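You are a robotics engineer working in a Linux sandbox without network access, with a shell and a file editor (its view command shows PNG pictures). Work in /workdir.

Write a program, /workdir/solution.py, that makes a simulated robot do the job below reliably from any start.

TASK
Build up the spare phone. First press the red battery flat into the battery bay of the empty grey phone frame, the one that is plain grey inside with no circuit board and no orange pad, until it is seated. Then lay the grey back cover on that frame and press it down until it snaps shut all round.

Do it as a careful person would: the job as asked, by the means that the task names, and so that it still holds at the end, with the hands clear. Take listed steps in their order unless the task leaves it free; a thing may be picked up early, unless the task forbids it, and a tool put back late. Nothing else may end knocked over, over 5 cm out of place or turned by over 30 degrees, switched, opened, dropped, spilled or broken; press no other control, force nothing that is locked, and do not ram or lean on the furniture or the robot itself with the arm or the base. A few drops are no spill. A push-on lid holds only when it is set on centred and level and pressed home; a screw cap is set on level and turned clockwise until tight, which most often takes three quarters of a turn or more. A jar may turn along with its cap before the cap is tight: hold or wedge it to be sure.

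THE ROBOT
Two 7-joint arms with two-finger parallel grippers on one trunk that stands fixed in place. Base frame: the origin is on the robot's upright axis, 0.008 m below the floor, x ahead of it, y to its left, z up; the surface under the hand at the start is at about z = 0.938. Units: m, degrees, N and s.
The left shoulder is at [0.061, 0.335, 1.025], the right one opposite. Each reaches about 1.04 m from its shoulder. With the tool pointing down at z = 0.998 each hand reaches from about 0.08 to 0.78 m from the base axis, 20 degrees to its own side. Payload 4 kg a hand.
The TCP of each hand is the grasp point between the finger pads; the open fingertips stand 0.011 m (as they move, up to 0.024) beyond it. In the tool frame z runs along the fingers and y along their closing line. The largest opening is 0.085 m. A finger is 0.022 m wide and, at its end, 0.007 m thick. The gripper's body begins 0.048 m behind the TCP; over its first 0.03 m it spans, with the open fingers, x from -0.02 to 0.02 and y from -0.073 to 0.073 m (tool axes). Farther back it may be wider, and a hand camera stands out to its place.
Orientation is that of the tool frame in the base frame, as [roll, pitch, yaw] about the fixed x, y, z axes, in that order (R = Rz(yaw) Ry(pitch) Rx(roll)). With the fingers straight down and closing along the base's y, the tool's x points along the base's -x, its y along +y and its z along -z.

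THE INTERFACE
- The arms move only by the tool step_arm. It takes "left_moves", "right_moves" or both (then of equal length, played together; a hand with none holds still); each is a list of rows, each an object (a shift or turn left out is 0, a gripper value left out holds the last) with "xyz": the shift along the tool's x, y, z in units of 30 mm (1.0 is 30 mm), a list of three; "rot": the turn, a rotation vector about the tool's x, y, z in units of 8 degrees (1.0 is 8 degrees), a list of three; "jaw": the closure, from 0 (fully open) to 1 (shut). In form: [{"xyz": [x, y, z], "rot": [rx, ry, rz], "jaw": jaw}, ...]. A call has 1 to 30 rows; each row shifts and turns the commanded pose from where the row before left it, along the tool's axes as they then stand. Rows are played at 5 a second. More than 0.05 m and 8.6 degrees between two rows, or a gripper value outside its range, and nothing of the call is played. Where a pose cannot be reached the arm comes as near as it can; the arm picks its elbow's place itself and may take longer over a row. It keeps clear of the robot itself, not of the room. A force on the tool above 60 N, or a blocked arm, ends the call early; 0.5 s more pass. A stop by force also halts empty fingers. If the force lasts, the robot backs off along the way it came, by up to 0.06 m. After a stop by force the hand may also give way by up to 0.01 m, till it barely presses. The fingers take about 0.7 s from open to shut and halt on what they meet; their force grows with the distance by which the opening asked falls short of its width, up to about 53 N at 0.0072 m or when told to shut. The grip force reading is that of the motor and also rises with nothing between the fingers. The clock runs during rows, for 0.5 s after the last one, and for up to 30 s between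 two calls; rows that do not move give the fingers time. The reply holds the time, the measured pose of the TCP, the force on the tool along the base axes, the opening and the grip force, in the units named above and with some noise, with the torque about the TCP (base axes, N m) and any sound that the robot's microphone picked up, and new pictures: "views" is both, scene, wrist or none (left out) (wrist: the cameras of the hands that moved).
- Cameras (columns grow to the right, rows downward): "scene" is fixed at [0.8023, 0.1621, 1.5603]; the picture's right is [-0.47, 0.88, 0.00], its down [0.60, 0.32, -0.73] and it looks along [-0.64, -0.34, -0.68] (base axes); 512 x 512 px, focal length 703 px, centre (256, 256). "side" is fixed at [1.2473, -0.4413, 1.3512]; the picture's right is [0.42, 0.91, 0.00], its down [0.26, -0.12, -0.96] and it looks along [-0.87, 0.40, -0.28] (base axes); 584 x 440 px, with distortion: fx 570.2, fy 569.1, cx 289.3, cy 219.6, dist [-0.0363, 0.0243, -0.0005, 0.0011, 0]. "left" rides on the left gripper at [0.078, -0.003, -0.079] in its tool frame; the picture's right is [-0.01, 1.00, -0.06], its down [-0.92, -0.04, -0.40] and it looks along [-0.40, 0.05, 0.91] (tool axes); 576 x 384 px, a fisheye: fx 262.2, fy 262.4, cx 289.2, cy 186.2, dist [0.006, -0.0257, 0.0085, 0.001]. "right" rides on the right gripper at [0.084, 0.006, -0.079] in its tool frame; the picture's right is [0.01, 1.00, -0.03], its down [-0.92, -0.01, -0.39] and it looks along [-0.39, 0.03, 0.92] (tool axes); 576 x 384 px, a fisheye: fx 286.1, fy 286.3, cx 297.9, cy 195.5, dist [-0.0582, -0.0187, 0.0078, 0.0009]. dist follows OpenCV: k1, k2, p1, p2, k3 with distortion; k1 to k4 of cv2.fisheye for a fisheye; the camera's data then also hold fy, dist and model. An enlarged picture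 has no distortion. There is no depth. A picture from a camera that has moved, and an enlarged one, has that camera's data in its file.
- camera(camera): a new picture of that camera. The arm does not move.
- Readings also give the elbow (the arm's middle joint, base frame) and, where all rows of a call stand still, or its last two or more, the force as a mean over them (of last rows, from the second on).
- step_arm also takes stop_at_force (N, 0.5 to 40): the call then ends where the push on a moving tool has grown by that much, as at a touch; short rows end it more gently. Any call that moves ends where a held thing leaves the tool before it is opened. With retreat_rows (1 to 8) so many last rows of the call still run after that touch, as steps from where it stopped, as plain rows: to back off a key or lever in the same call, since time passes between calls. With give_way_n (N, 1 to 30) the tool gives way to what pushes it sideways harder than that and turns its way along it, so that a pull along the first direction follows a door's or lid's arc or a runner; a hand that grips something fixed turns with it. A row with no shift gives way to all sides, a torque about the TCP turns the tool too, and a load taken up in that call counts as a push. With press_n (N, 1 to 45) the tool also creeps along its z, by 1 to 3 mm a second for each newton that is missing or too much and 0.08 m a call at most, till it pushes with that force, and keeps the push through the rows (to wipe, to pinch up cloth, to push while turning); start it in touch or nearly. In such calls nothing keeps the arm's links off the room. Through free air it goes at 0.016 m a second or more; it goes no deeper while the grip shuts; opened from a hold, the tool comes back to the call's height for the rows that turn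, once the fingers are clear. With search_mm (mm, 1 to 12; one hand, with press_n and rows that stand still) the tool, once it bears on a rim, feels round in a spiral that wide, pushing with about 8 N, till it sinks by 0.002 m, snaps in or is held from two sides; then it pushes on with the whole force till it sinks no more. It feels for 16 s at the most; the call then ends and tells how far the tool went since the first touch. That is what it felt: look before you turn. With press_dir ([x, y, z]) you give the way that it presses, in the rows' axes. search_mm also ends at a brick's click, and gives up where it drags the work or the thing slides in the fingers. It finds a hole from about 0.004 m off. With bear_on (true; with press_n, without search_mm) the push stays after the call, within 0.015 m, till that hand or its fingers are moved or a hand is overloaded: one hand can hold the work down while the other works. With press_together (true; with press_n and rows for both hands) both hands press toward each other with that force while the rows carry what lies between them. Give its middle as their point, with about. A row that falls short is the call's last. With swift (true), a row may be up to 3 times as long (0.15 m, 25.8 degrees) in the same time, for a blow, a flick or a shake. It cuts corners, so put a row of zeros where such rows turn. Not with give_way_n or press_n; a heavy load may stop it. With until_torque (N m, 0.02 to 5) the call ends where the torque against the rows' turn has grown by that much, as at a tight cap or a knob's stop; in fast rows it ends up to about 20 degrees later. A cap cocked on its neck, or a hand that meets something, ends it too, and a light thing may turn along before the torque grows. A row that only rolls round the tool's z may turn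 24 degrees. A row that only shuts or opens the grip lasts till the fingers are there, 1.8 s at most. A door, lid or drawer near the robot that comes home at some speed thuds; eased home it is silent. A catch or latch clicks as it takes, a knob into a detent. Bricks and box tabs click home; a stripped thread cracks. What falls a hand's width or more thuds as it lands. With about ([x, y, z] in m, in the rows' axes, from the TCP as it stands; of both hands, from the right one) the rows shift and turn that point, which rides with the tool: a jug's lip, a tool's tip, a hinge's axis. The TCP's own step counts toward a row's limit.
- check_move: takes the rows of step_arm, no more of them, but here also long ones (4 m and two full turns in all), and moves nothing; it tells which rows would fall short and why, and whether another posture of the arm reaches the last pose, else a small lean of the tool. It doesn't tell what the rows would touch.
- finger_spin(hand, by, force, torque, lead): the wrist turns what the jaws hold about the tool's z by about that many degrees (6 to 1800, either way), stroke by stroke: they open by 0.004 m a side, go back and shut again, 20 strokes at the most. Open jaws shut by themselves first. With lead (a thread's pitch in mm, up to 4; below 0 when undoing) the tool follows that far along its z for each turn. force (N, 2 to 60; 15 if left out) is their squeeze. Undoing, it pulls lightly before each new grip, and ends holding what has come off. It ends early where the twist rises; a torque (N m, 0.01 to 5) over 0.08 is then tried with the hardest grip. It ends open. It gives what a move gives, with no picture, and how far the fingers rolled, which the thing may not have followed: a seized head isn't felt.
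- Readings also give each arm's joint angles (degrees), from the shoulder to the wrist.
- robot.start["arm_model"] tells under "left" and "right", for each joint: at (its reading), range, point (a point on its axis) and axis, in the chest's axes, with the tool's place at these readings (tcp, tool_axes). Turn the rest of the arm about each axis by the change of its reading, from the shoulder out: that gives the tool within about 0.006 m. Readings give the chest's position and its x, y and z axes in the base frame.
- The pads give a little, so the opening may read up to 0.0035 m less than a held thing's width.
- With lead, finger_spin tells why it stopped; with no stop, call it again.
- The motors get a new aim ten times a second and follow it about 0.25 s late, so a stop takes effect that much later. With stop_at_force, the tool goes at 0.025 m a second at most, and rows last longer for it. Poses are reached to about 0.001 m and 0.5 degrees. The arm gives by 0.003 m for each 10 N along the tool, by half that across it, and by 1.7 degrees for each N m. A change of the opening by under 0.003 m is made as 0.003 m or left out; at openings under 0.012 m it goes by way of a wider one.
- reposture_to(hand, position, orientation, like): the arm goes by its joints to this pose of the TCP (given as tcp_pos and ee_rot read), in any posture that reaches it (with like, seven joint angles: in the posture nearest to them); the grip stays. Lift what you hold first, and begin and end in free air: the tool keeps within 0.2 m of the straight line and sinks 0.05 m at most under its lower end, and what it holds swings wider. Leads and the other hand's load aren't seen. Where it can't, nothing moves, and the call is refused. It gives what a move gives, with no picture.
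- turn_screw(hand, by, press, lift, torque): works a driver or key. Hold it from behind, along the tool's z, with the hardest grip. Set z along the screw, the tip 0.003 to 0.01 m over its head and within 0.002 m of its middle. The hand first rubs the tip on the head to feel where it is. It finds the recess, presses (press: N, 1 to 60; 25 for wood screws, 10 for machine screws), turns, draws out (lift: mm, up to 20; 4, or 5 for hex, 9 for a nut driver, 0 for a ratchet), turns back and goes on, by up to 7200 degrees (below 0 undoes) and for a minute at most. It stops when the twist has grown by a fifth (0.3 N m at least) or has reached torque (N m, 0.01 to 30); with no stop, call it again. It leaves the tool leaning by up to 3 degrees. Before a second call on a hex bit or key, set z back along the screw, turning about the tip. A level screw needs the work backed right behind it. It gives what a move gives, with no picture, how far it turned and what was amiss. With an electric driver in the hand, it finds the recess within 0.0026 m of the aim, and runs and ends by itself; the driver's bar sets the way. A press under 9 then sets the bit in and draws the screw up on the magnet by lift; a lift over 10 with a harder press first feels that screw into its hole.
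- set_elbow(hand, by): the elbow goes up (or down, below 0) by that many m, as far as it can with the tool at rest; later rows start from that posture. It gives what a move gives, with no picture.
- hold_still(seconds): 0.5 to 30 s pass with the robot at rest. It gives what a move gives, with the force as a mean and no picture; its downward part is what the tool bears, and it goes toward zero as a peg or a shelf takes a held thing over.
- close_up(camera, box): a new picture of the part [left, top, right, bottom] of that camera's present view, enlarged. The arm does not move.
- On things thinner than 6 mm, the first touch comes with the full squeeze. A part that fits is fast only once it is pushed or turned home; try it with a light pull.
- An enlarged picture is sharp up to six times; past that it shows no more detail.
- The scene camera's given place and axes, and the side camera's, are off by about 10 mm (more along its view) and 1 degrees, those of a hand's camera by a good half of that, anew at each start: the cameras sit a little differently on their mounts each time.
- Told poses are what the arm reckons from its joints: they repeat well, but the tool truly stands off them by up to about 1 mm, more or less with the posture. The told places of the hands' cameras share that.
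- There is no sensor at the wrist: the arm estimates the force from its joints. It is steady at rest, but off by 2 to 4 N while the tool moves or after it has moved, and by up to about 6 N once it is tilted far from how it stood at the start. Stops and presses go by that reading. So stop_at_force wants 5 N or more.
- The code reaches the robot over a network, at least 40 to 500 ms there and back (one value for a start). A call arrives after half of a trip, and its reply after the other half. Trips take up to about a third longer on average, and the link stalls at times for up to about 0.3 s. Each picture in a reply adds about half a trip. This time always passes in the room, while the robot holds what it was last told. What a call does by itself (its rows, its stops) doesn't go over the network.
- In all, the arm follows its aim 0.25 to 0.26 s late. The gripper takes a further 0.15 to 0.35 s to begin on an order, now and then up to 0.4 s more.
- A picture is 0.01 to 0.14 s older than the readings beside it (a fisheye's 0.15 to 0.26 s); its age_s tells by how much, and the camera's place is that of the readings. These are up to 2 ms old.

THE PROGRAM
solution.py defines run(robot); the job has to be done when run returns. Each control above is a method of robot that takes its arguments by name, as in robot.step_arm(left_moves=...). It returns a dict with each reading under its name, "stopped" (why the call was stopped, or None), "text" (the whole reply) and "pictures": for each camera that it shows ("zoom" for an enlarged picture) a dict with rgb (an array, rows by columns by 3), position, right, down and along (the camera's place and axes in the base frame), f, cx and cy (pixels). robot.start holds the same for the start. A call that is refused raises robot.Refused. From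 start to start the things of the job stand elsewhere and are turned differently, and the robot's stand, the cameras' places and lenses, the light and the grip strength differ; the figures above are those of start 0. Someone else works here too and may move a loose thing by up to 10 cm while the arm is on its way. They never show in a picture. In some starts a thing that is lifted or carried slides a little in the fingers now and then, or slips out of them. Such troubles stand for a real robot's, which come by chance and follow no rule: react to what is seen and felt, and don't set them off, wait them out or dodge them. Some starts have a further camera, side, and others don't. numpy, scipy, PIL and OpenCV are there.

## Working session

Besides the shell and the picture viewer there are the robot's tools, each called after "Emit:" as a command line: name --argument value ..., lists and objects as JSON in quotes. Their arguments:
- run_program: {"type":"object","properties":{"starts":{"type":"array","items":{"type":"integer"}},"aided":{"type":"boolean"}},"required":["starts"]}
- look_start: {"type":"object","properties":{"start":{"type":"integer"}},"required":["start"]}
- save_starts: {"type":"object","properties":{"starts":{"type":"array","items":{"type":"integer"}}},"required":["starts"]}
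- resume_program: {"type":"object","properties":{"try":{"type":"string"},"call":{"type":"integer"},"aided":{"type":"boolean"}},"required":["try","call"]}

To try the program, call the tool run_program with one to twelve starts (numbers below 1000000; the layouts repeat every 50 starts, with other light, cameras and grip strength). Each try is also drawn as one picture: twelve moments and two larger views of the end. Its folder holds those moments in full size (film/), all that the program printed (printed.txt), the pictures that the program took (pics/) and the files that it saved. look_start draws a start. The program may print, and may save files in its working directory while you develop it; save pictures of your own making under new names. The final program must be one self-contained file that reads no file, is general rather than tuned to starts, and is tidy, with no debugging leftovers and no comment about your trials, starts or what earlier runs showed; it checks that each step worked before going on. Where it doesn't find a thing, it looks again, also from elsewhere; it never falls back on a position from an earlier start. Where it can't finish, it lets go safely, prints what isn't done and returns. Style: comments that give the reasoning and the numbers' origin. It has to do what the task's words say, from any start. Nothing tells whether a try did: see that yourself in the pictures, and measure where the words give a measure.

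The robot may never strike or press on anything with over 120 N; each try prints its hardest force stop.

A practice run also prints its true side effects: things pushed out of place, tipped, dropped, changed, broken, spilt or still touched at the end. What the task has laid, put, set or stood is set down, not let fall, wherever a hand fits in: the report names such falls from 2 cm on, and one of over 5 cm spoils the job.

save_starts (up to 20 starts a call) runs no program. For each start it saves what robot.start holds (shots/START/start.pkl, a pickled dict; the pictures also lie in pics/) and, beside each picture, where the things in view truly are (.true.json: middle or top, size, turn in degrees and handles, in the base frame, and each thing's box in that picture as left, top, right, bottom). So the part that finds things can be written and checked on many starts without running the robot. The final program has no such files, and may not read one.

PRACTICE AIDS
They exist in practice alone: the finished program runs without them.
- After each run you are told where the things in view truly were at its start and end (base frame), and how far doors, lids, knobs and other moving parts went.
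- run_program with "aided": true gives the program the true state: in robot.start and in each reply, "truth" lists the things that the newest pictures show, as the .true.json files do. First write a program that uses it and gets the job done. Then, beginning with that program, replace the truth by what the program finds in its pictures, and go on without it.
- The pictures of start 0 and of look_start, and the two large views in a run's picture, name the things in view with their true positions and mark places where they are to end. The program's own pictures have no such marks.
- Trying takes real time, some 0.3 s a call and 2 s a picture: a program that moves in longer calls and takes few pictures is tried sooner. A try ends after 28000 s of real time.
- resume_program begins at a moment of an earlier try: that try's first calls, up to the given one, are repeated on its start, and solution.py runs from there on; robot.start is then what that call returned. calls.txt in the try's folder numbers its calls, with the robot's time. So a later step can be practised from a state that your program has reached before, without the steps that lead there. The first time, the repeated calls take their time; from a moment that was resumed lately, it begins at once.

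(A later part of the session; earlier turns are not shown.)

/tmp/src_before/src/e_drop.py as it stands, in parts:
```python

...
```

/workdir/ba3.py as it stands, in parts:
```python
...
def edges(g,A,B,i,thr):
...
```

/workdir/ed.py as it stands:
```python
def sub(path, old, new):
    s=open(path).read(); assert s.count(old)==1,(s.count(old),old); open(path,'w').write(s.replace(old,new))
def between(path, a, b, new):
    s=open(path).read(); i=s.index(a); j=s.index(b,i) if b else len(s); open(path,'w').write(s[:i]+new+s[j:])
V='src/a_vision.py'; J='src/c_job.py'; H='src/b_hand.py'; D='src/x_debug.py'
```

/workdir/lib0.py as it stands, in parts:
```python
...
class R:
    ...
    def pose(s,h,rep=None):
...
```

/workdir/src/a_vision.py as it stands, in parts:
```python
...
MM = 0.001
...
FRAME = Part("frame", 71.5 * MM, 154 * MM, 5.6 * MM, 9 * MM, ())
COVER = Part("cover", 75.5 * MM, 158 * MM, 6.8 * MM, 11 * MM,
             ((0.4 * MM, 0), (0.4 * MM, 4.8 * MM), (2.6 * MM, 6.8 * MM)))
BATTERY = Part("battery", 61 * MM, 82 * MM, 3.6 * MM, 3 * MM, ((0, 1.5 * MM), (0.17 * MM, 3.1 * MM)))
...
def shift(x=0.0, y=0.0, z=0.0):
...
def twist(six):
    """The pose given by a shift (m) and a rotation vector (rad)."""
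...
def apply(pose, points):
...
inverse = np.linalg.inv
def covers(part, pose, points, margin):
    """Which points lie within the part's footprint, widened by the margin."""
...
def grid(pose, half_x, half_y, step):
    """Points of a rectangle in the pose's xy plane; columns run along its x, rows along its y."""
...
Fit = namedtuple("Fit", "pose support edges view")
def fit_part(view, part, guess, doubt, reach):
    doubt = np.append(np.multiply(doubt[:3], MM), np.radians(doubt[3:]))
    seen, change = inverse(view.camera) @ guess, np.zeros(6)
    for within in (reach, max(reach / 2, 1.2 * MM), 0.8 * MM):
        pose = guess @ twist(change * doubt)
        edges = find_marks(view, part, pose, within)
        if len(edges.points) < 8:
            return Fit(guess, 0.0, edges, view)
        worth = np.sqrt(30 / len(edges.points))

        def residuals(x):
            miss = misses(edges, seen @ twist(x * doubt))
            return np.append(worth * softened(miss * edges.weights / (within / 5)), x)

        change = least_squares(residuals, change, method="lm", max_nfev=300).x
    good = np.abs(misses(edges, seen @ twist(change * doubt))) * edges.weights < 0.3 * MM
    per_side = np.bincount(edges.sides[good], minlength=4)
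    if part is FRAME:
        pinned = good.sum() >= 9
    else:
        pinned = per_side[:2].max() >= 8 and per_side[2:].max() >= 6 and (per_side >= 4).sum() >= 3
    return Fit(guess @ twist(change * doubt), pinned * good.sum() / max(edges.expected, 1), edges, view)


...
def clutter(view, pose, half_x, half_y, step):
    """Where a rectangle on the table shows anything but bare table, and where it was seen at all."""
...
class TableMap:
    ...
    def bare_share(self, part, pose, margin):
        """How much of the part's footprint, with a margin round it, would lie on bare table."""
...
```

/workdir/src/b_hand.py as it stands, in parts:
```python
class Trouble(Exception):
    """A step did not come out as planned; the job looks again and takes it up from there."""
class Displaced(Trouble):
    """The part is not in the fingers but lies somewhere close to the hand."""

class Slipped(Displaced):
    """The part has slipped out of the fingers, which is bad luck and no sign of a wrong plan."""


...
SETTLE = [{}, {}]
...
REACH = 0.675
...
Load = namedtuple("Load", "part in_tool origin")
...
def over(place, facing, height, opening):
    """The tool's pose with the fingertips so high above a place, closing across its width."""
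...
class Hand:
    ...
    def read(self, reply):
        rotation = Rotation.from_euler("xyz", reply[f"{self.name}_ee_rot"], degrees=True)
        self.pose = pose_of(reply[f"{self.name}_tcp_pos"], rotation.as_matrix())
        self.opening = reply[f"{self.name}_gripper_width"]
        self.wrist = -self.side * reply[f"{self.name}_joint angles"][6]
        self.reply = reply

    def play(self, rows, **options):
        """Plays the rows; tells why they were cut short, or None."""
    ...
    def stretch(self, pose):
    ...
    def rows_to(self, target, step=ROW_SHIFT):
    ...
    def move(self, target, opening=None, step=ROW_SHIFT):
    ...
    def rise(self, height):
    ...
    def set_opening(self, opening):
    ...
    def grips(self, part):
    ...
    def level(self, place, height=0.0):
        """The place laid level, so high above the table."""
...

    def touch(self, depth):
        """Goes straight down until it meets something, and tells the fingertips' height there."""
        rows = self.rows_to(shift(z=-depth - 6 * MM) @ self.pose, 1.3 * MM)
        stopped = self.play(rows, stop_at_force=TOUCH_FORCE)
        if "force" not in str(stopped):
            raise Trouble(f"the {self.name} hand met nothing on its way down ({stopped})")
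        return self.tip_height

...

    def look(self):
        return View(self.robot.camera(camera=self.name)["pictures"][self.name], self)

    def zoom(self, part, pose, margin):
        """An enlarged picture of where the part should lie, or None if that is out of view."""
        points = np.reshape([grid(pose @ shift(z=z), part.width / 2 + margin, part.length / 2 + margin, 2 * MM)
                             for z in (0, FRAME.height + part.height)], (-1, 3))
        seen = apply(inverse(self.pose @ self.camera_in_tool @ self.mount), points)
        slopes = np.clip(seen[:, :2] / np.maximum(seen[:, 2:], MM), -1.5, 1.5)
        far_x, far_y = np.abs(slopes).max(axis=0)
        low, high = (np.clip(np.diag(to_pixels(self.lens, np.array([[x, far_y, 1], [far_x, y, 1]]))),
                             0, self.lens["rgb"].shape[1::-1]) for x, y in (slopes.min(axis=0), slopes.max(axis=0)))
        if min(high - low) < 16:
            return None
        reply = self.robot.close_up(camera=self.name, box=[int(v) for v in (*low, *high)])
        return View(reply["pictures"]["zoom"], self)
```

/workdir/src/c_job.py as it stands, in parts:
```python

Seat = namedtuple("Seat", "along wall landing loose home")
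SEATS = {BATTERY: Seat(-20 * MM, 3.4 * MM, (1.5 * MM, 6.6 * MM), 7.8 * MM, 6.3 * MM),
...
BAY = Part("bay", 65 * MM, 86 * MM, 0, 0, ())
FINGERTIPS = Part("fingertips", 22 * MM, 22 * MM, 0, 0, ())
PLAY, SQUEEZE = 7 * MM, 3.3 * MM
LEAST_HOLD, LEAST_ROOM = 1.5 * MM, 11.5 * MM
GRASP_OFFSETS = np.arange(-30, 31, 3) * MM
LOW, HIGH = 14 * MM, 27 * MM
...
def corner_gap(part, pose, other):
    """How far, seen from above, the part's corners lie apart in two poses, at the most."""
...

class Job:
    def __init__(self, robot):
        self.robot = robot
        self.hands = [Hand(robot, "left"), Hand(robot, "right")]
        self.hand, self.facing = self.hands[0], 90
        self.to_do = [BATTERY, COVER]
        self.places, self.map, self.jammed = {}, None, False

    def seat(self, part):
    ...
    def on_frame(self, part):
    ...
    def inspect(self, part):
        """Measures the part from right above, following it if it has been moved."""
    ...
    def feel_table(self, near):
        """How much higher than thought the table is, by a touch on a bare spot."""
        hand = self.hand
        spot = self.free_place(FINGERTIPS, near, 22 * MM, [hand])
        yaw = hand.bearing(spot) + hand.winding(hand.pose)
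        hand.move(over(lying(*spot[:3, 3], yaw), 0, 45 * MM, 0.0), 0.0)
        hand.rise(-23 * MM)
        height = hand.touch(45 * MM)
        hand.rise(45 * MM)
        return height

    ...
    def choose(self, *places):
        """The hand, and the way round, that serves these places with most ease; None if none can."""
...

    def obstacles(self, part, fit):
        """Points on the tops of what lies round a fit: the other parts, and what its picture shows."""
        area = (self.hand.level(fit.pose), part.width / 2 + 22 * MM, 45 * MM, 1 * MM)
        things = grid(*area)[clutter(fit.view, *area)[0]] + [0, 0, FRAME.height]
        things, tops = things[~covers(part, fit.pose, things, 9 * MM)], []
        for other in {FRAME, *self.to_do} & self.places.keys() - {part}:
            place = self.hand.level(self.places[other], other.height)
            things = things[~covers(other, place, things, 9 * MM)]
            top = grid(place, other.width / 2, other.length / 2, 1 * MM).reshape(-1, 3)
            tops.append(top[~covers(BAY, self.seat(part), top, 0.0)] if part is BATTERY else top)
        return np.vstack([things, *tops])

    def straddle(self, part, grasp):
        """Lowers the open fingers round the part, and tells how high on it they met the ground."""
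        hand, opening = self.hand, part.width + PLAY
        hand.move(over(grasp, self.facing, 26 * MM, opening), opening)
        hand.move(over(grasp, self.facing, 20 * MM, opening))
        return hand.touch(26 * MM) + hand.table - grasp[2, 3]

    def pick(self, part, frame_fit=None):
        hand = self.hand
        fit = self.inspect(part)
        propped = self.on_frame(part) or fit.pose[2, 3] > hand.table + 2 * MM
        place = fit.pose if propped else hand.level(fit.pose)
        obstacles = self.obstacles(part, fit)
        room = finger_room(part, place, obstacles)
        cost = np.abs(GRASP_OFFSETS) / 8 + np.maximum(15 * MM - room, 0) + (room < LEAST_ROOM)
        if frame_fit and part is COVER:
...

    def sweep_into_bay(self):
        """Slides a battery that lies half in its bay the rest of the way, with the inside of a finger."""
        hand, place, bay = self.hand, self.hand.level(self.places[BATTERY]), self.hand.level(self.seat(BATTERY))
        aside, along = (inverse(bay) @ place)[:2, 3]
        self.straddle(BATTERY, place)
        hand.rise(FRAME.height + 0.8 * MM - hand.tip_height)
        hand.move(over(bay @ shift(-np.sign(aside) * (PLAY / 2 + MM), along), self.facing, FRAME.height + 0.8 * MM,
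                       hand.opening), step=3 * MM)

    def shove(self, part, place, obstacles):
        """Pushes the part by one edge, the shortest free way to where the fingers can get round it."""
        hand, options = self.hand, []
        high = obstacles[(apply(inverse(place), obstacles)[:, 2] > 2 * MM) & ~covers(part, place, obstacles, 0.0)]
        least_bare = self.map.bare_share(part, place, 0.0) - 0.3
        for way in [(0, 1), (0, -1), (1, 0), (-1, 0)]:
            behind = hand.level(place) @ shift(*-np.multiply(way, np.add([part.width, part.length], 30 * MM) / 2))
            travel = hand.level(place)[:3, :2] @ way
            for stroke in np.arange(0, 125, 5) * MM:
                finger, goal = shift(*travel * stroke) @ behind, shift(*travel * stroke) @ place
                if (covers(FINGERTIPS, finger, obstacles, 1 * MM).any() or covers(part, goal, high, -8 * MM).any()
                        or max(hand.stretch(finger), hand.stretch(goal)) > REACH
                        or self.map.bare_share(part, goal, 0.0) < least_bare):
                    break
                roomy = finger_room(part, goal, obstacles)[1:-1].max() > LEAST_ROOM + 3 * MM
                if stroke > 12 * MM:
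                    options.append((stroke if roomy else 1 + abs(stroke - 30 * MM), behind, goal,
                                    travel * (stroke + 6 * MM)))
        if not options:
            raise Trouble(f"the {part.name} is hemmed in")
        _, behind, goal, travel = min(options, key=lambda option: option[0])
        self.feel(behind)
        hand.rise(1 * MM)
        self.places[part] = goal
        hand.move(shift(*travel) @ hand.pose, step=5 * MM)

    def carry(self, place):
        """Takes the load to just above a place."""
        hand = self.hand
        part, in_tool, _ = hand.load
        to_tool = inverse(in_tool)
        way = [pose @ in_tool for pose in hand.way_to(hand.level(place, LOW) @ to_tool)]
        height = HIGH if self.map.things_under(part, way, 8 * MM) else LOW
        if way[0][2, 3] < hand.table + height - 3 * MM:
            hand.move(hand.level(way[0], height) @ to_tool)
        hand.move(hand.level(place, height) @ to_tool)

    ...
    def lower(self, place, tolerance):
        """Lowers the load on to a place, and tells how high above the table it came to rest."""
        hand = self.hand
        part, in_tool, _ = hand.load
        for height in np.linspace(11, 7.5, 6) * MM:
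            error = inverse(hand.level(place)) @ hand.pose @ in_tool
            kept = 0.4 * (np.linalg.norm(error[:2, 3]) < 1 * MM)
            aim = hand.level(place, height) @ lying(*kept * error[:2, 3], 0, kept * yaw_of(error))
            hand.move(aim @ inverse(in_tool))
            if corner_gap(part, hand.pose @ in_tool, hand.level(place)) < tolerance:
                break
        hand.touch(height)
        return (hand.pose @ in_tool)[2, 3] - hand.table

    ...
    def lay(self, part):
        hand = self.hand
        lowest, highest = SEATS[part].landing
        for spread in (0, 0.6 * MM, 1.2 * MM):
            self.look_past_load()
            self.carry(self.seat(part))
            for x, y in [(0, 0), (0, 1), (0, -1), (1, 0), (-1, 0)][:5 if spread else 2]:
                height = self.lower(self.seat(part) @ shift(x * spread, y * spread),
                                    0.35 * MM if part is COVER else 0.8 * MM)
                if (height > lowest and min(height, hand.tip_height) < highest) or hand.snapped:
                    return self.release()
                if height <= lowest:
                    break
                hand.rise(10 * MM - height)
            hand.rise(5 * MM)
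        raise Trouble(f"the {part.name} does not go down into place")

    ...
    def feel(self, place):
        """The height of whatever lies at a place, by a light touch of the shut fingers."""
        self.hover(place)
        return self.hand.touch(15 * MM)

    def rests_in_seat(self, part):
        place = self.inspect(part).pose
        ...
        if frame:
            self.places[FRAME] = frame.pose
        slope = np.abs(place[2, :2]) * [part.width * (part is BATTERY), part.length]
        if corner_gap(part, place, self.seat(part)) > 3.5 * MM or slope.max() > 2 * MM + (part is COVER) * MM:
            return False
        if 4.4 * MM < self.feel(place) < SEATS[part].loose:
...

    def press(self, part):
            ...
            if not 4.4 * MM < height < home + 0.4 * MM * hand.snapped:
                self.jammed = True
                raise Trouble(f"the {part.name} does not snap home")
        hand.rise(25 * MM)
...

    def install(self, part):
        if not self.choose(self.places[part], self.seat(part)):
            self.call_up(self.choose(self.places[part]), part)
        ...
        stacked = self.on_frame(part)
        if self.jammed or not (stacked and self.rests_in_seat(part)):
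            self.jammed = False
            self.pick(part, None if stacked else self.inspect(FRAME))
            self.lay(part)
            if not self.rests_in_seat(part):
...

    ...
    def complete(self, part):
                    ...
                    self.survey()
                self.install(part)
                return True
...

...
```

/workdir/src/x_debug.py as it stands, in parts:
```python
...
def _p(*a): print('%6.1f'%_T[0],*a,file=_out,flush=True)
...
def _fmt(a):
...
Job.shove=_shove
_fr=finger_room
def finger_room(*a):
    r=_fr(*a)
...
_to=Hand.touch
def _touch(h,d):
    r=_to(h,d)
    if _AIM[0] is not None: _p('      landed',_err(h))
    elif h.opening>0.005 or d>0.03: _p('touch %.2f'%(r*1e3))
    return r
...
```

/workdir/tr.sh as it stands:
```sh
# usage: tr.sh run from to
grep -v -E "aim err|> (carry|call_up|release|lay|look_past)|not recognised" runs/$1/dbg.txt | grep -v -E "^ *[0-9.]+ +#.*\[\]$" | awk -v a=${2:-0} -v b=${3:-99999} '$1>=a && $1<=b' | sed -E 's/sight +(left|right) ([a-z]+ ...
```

```bash
cd /workdir && for r in 024_start11 024_start15 024_start16 024_start9; do echo $r; awk '/PRINT The battery is pressed/{f=1} f' runs/$r/dbg.txt | grep -E "aim err|landed|lower|check_load|PRINT.*askew" | cut -c1-120 | tail -22; done
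```

```text
024_start11
 489.0 check_load change [-0.2   1.1   0.76] [ 0.95  0.15 -0.35]
 493.1       aim err 0.01 0.25 10.55 yaw 0.15
 496.2       landed 0.17 -0.73 2.35 yaw 0.16
 496.2 lower  [431.55 70.55 930.67 y122.69 t0.04] 0.35 -> 2.35
024_start15
 538.4 check_load change [ 0.02 -1.09  1.04] [ 0.62  0.21 -0.14]
 542.8       aim err 0.22 0.17 10.86 yaw -0.14
 544.2       aim err -0.59 -0.27 9.86 yaw -0.14
 545.6       aim err 0.21 0.11 9.97 yaw 0.36
 547.0       aim err 0.15 -0.02 9.06 yaw -0.14
 550.0       landed 0.48 -0.25 1.36 yaw -0.14
 550.0 lower  [494.30 65.18 934.05 y-159.00 t0.29] 0.35 -> 1.36
 555.5 PRINT Looking again: the cover lies askew on the frame.
 600.4 check_load change [ 0.14  0.62 -0.09] [-0.16 -0.19 -0.26]
 604.9       aim err -0.37 0.02 11.42 yaw 0.05
 606.2       aim err -0.14 0.25 10.12 yaw 0.05
 609.5       landed -0.33 0.43 1.32 yaw 0.15
 609.5 lower  [491.55 63.83 933.86 y-160.21 t0.31] 0.35 -> 1.32
024_start16
 480.0 check_load change [ 0.12 -1.18  0.06] [-0.43 -0.05  0.04]
 483.5       aim err 0.45 0.25 11.46 yaw -0.08
 484.6       aim err -0.60 -0.47 10.16 yaw -0.08
 485.8       aim err 0.12 -0.16 9.85 yaw 0.22
 487.0       aim err 0.01 -0.31 8.55 yaw 0.22
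 488.2       aim err -0.18 0.11 8.16 yaw -0.28
 489.4       aim err -0.21 0.14 6.95 yaw 0.22
 492.0       landed -0.46 -0.43 1.56 yaw 0.22
 492.0 lower  [520.04 16.37 922.00 y-169.18 t0.29] 0.35 -> 1.56
024_start9
 772.5 check_load change [ 0.09 -0.75 -2.81] [0.18 0.01 0.01]
 776.9       aim err 0.23 -0.12 11.50 yaw 0.20
 778.4       aim err 0.23 -0.12 9.30 yaw 0.20
 779.7       aim err 0.21 -0.09 9.30 yaw -0.30
 781.1       aim err 0.21 -0.09 9.30 yaw 0.20
 782.5       aim err 0.35 -0.58 8.50 yaw 0.00
 783.9       aim err -0.83 0.39 7.00 yaw 0.00
 786.0       landed -0.63 0.18 5.90 yaw 0.00
 786.0 lower  [430.43 -132.73 926.37 y-172.29 t0.07] 0.35 -> 5.90
 788.8       aim err 0.29 0.10 10.60 yaw -0.00
 791.9       landed 0.08 -0.17 1.50 yaw 0.00
 791.9 lower  [430.43 -132.73 926.37 y-172.29 t0.07] 0.35 -> 1.50
```

```bash
cd /workdir && sh tr.sh 024_start15 536 612 | grep -v -E "MOVING"; python3 lg.py 024_start15 | awk '$2>550 && $2<557' | cut -c1-40
```

```text
 538.4 check_load change [ 0.02 -1.09  1.04] [ 0.62  0.21 -0.14]
 538.4 see left frame -> Fit(1.00 [494.30 65.18 934.05 y-159.00 t0.29])
 550.0       landed 0.48 -0.25 1.36 yaw -0.14
 550.0 lower  [494.30 65.18 934.05 y-159.00 t0.29] 0.35 -> 1.36
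 555.5 see left cover -> Fit(1.00 [491.63 64.33 935.16 y-160.02 t0.38])
 555.5 see left frame -> None
 555.5 rests_in_seat  cover -> False
 555.5 PRINT Looking again: the cover lies askew on the frame.
 555.5 > survey 
 564.1 see left frame -> None
 564.1 see left frame -> None
 564.1 see left frame -> None
 564.1 see left frame -> None
 564.1 see right frame -> None
 564.1 see right frame -> None
 564.1 see right frame -> None
 564.1 see right frame -> None
 564.1 see right frame -> None
 564.1 see right cover -> Fit(0.99 [480.53 59.79 941.58 y-159.26 t0.87])
 580.2 see left cover -> Fit(0.99 [491.55 63.90 935.58 y-159.86 t0.17])
 580.2 see left frame -> None
 580.2 rests_in_seat  cover -> False
 580.2 > pick  cover None
 583.4 see left cover -> Fit(0.99 [491.39 64.47 935.40 y-160.03 t0.39])
 583.4 room [0 1 0 0 0 0 0 0 0 0 0 0 0 0 0 0 0 0 0 0 1]
 591.6 touch 0.43
 600.4 check_load change [ 0.14  0.62 -0.09] [-0.16 -0.19 -0.26]
 600.4 see left frame -> Fit(1.00 [491.55 63.83 933.86 y-160.21 t0.31])
 609.5       landed -0.33 0.43 1.32 yaw 0.15
 609.5 lower  [491.55 63.83 933.86 y-160.21 t0.31] 0.35 -> 1.32
66 555.5 left cover ((10, 10, 4, 2, 4, 5
67 555.5 left frame ((10, 10, 1.5, 0.3, 
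```

```bash
cd /workdir && for r in runs/01[6-9]* runs/02*; do grep -v -E "MOVING|not recog|#" $r/dbg.txt | grep -B4 -E "rests_in_seat +cover -> True" | grep -E "sight.*cover|feel" | sed -E 's/.*-> //' | tr '\n' ' '; echo " $r"; done | grep Fit; echo; for r in runs/01[6-9]* runs/02*; do grep -v -E "MOVING|not recog|#" $r/dbg.txt | grep -B3 -E "rests_in_seat +cover -> False" | grep -B2 "feel" | grep -E "sight.*cover|feel" | sed -E 's/.*-> //' | tr '\n' ' '; echo " $r"; done | grep Fit
```

```text
Fit(1.00 [420.96 -28.92 939.90 y-96.57 t0.89]) 8.50  runs/017_start0
Fit(1.00 [517.41 18.18 923.25 y81.65 t0.12]) 7.60  runs/017_start1
Fit(1.00 [556.69 -46.62 929.20 y112.75 t0.32]) Fit(1.00 [556.61 -46.68 929.24 y112.73 t0.25]) 8.50  runs/018_start2
Fit(1.00 [545.74 175.02 933.29 y15.21 t0.30]) 8.60  runs/018_start3
Fit(1.00 [492.03 -23.91 939.44 y-96.54 t0.64]) 8.50  runs/019_start0
Fit(0.98 [570.14 218.47 937.04 y1.04 t0.30]) 8.80  runs/019_start12
Fit(1.00 [434.86 -28.83 939.41 y-95.14 t0.27]) 8.50  runs/020_start0
Fit(1.00 [578.55 -45.36 926.82 y-96.99 t0.19]) 7.50  runs/021_start6
Fit(1.00 [424.09 -41.52 937.96 y-165.39 t0.07]) 8.60  runs/022_start14
Fit(1.00 [481.94 -42.71 932.51 y-29.49 t0.46]) 7.50  runs/022_start8
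Fit(1.00 [461.54 -66.23 938.49 y-136.49 t0.22]) 8.70  runs/023_start10
Fit(1.00 [431.78 71.07 932.44 y122.94 t0.11]) 7.40  runs/024_start11
Fit(1.00 [415.71 -47.49 923.14 y20.17 t0.34]) 8.50  runs/024_start13
Fit(1.00 [491.24 64.15 935.49 y-160.08 t0.37]) 8.80  runs/024_start15
Fit(0.93 [520.23 16.89 923.72 y-168.82 t0.19]) 9.00  runs/024_start16
Fit(1.00 [430.45 -133.16 927.84 y-172.30 t0.16]) 7.90  runs/024_start9

Fit(1.00 [429.94 -132.93 932.26 y-173.45 t0.14]) 13.00  runs/024_start9
```

```bash
cd /workdir && python3 - <<'E'
exec(open('ed.py').read())
# resting before pictures
sub(H,"        self.reply = reply\n","        self.reply, self.resting = reply, False\n")
sub(H,'''    def look(self):
''','''    def come_to_rest(self):
        if not self.resting:
            self.play(SETTLE)
            self.resting = True

    def look(self):
        self.come_to_rest()
''')
sub(H,'''or None if that is out of view."""
''','''or None if that is out of view."""
        self.come_to_rest()
''')
# touch depth
between(H,"    def touch(self, depth):","        stopped = self.play(rows, stop_at",'''    def touch(self):
        """Goes straight down until it meets something, and tells the fingertips' height there."""
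        depth = self.tip_height + (6 * MM if self.calibrated else 30 * MM)
        rows = self.rows_to(shift(z=-depth) @ self.pose, 1.3 * MM)
''')
sub(J,"hand.touch(45 * MM)","hand.touch()")
sub(J,"hand.touch(26 * MM)","hand.touch()")
sub(J,"hand.touch(height)","hand.touch()")
sub(J,"hand.touch(15 * MM)","hand.touch()")
sub(H,'''class Slipped(''','''class Blocked(Trouble):
    """The part would not go down into its seat; something beside the frame may hold a finger up."""


class Jammed(Trouble):
    """The part lies in its seat but won't snap home, so it has to be laid anew."""


class Slipped(''')
between(J,"def finger_room(","class Job:",'''def hindrance(part, pose, obstacles):
    """How high above the part's underside the obstacles would hold the fingers up, for each grasp offset."""
    x, y, z = apply(inverse(pose), obstacles).T
    gap = np.abs(x) - part.width / 2
    height = z * (gap > 0) * np.interp(gap, FINGER_ROOM, (1, 0))
    return np.array([height[np.abs(y - offset) < 13 * MM].max(initial=0) for offset in GRASP_OFFSETS])


''')
sub(J,"LEAST_HOLD, LEAST_ROOM = 1.5 * MM, 11.5 * MM","LEAST_HOLD = 1.2 * MM\nFINGER_ROOM = (11.5 * MM, 15 * MM)")
sub(J,"self.places, self.map, self.jammed = {}, None, False","self.places, self.map = {}, None")
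between(J,"    def obstacles(","    def straddle(",'''    def surroundings(self, part, fit):
        """Points on the foreign things that a fit's picture shows beside the part."""
        area = (self.hand.level(fit.pose), part.width / 2 + 22 * MM, 45 * MM, 1 * MM)
        things = grid(*area)[clutter(fit.view, *area)[0]] + [0, 0, FRAME.height]
        for own in {FRAME, *self.to_do} & self.places.keys():
            things = things[~covers(own, self.places[own], things, 9 * MM)]
        return things

    def other_tops(self, part):
        """Points on the tops of the job's other parts; the bay is no obstacle while it is empty."""
        tops = [np.empty((0, 3))]
        for other in {FRAME, *self.to_do} & self.places.keys() - {part}:
            place = self.hand.level(self.places[other], other.height)
            top = grid(place, other.width / 2, other.length / 2, 1 * MM).reshape(-1, 3)
            tops.append(top[~covers(BAY, self.seat(part), top, 0.0)] if part is BATTERY else top)
        return np.vstack(tops)

''')
between(J,"    def pick(","    def sweep_into_bay(",'''    def pick(self, part, hindrance_ahead=0.0):
        hand = self.hand
        fit = self.inspect(part)
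        propped = self.on_frame(part) or fit.pose[2, 3] > hand.table + 2 * MM
        place = fit.pose if propped else hand.level(fit.pose)
        obstacles = np.vstack([self.surroundings(part, fit), self.other_tops(part)])
        cost = np.abs(GRASP_OFFSETS) / 8 + 10 * hindrance(part, place, obstacles) + 2 * hindrance_ahead
        grasp = place @ shift(y=GRASP_OFFSETS[cost.argmin()])
        ground = self.straddle(part, grasp)
        if ground < SEATS[part].wall - LEAST_HOLD:
            tips = max(ground, 0.5 * MM) if propped else ground + 0.5 * MM
            hold = over(grasp, self.facing, tips, part.width)
            hand.rise(hold[2, 3] - hand.pose[2, 3])
            hand.set_opening(part.width - SQUEEZE)
            if hand.grips(part):
                hand.load = Load(part, inverse(hold) @ shift(z=0.0 if propped else ground) @ place, place)
                hand.snapped = False
                return hand.rise(LOW - 4 * MM * propped)
            hand.rise(2 * MM)
            hand.set_opening(part.width + PLAY)
        if part is BATTERY and corner_gap(part, place, self.seat(part)) < 16 * MM:
            self.sweep_into_bay()
        else:
            self.shove(part, place, obstacles)
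        hand.rise(25 * MM)
        raise Displaced(f"the {part.name} had to be pushed to a better place")

''')
between(J,"    def shove(","    def carry(",'''    def shove(self, part, place, obstacles):
        """Pushes the part by one edge, the shortest free way to where the fingers can get round it."""
        hand, options = self.hand, []
        obstacles = np.vstack([obstacles, self.map.things + [0, 0, 20 * MM]])
        high = obstacles[(apply(inverse(place), obstacles)[:, 2] > 2 * MM) & ~covers(part, place, obstacles, 0.0)]
        least_bare = self.map.bare_share(part, place, 0.0) - 0.3
        for way in np.array([(0, 1, 0), (0, -1, 0), (1, 0, 0), (-1, 0, 0)]):
            edge = place @ shift(*-way * [part.width / 2, part.length / 2, 0])
            behind, floor = hand.level(edge) @ shift(*-way * 15 * MM), hand.table
            for stroke in np.arange(0, 125, 5) * MM:
                travel = hand.level(place)[:3, :3] @ way * stroke
                finger, goal = shift(*travel) @ behind, shift(*travel) @ place
                floor = obstacles[covers(FINGERTIPS, finger, obstacles, 1 * MM), 2].max(initial=floor)
                if (floor > edge[2, 3] + 2 * MM or covers(part, goal, high, -8 * MM).any()
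                        or max(hand.stretch(finger), hand.stretch(goal)) > REACH
                        or self.map.bare_share(part, goal, 0.0) < least_bare):
                    break
                roomy = hindrance(part, goal, obstacles)[1:-1].min() < 0.5 * MM
                if stroke > 12 * MM:
                    options.append((stroke if roomy else 1 + abs(stroke - 30 * MM), behind, floor, goal,
                                    travel * (1 + 6 * MM / stroke)))
        if not options:
            raise Trouble(f"the {part.name} is hemmed in")
        _, behind, floor, goal, travel = min(options, key=lambda option: option[0])
        hand.rise(max(floor - hand.table - self.feel(behind), 0.0) + 0.8 * MM)
        self.places[part] = goal
        hand.move(shift(*travel) @ hand.pose, step=5 * MM)

''')
sub(J,'''        raise Trouble(f"the {part.name} does not go down into place")''','''        raise Blocked(f"the {part.name} does not go down into place")''')
sub(J,'''        slope = np.abs(place[2, :2]) * [part.width * (part is BATTERY), part.length]
        if corner_gap(part, place, self.seat(part)) > 3.5 * MM or slope.max() > 2 * MM + (part is COVER) * MM:
''','''        slope = (np.abs(place[2, :2]) * [part.width, part.length]).max()
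        if corner_gap(part, place, self.seat(part)) > SEATS[part].gap or slope > SEATS[part].slope:
''')
between(J,"Seat = namedtuple","BAY = ",'''Seat = namedtuple("Seat", "along wall landing gap slope loose home")
SEATS = {BATTERY: Seat(-20 * MM, 3.4 * MM, (1.5 * MM, 6.6 * MM), 3.5 * MM, 2 * MM, 7.8 * MM, 6.3 * MM),
         COVER: Seat(0.0, 4.8 * MM, (0.7 * MM, 2.6 * MM), 10 * MM, 3 * MM, 9.7 * MM, 7.8 * MM)}
''')
sub(J,'''                self.jammed = True
                raise Trouble(''','''                raise Jammed(''')
between(J,"    def install(","        if not self.choose(",'''    def check_frame(self, part, blocked):
        """Measures the frame and tells what beside it would hinder the fingers; if they were blocked, makes room."""
        fit = self.inspect(FRAME)
        things = self.surroundings(FRAME, fit)
        ahead = hindrance(part, self.seat(part), things)
        if blocked and ahead.min() > 1 * MM:
            self.shove(FRAME, self.hand.level(fit.pose), np.vstack([things, self.other_tops(FRAME)]))
            raise Trouble("the frame had to be pushed clear of what lies beside it")
        return ahead

    def install(self, part, last_trouble):
''')
sub(J,'''        if self.jammed or not (stacked and self.rests_in_seat(part)):
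            self.jammed = False
            self.pick(part, None if stacked else self.inspect(FRAME))
''','''        if isinstance(last_trouble, Jammed) or not (stacked and self.rests_in_seat(part)):
            self.pick(part, 0.0 if stacked else self.check_frame(part, isinstance(last_trouble, Blocked)))
''')
sub(J,"self.install(part)","self.install(part, trouble)")
# logo must agree
sub(V,'''    return Fit(guess @ twist(change * doubt), pinned * good.sum() / max(edges.expected, 1), edges, view)
''','''    support = (good.sum() - np.sum(edges.sides[~good] == 4)) / max(edges.expected, 1)
    return Fit(guess @ twist(change * doubt), pinned * support, edges, view)
''')
between(D,"_fr=finger_room","_AIM=",'''_fr=hindrance
def hindrance(*a):
    r=_fr(*a)
    if r.max()>0.0003 and __import__('sys')._getframe(1).f_code.co_name!='shove': _p('hindrance',_fmt(r))
    return r
_so=Hand.set_opening
def _set_opening(h,o):
    _so(h,o)
    if 0.05<o<0.06 or 0.07<o<0.075: _p('closed %.1f tips %.2f'%(h.opening*1e3,h.tip_height*1e3))
Hand.set_opening=_set_opening
''')
sub(D,'''def _touch(h,d):
    r=_to(h,d)''','''def _touch(h):
    r=_to(h)''')
sub(D,"or d>0.03:","or not h.calibrated:")
E
python3 t22.py 024_start13 | tail -12;  python3 t22.py 019_start4 021_start6 022_start7 022_start8 022_start14 023_start13 023_start11 023_start10 > /tmp/t22_after2.txt; diff /tmp/t22_after.txt /tmp/t22_after2.txt | grep '^[<>]' | cut -c1-16,62-
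```

```text
 80 576.7    [400.21 -32.48 930.47 y19.62 t0.58]           -> 0.79 [399.54 -32.76 929.73 y19.20 t3.96]
 81 579.1    [400.27 -32.57 930.49 y19.63 t0.60]           -> 0.78 [398.84 -32.62 926.95 y20.14 t3.49]
 83 581.9    [399.50 -26.97 934.49 y19.63 t0.67]           -> 0.78 [398.79 -32.61 926.83 y20.16 t3.70]
 94 600.7 hi [609.93 -368.92 922.99 y-176.51 t0.26]        -> 0.95 [609.93 -368.92 922.99 y-176.51 t0.26]
110 614.5 hi [610.57 -370.04 921.74 y-176.65 t0.20]        -> 0.98 [610.57 -370.04 921.74 y-176.65 t0.20]
120 627.7 hi [399.70 -31.45 924.87 y20.28 t3.89]           -> 0.74 [399.70 -31.45 924.87 y20.28 t3.89]
121 635.7    [399.34 -27.66 934.36 y19.64 t0.91]           -> 0.78 [399.34 -27.66 934.36 y19.64 t0.91]
123 638.6    [399.81 -32.76 929.93 y19.62 t1.11]           -> 0.78 [399.81 -32.76 929.93 y19.62 t1.11]
124 672.7    [401.85 -50.96 926.69 y19.02 t3.68]           -> 0.82 [401.85 -50.96 926.69 y19.02 t3.68]
125 674.9    [402.20 -50.62 926.59 y19.02 t3.68]           -> 0.80 [402.20 -50.62 926.59 y19.02 t3.68]
127 677.7    [401.84 -50.81 926.99 y19.01 t3.68]           -> 0.81 [401.84 -50.81 926.99 y19.01 t3.68]
130 712.1    [415.71 -47.49 923.14 y20.17 t0.34]           -> 1.00 [415.71 -47.49 923.14 y20.17 t0.34]
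<  77 387.2    N-> 0.82 [409.91 -62.12 925.95 y167.27 t4.37]
>  77 387.2    N-> 0.81 [412.10 -63.55 924.39 y167.09 t4.58]
<  60 517.6    [-> 0.85 [584.75 -54.40 934.90 y-96.91 t4.52]
>  60 517.6    [-> 0.80 [584.98 -55.41 931.07 y-97.30 t3.52]
<  62 521.9    [-> 0.85 [584.76 -54.48 934.78 y-96.92 t4.62]
>  62 521.9    [-> 0.81 [584.80 -55.30 931.29 y-96.93 t3.01]
```

```bash
cd /workdir && python3 - <<'E'
exec(open('ed.py').read())
sub(V,"good.sum() - np.sum(","good.sum() - 1.5 * np.sum(")
E
python3 t22.py 024_start13 | tail -7 | head -3; sh build.sh src/e_drop.py src/x_debug.py
```

```text
120 627.7 hi [399.70 -31.45 924.87 y20.28 t3.89]           -> 0.74 [399.70 -31.45 924.87 y20.28 t3.89]
121 635.7    [399.34 -27.66 934.36 y19.64 t0.91]           -> 0.77 [398.66 -33.20 927.03 y20.07 t3.82]
123 638.6    [399.81 -32.76 929.93 y19.62 t1.11]           -> 0.74 [399.81 -32.76 929.93 y19.62 t1.11]
```

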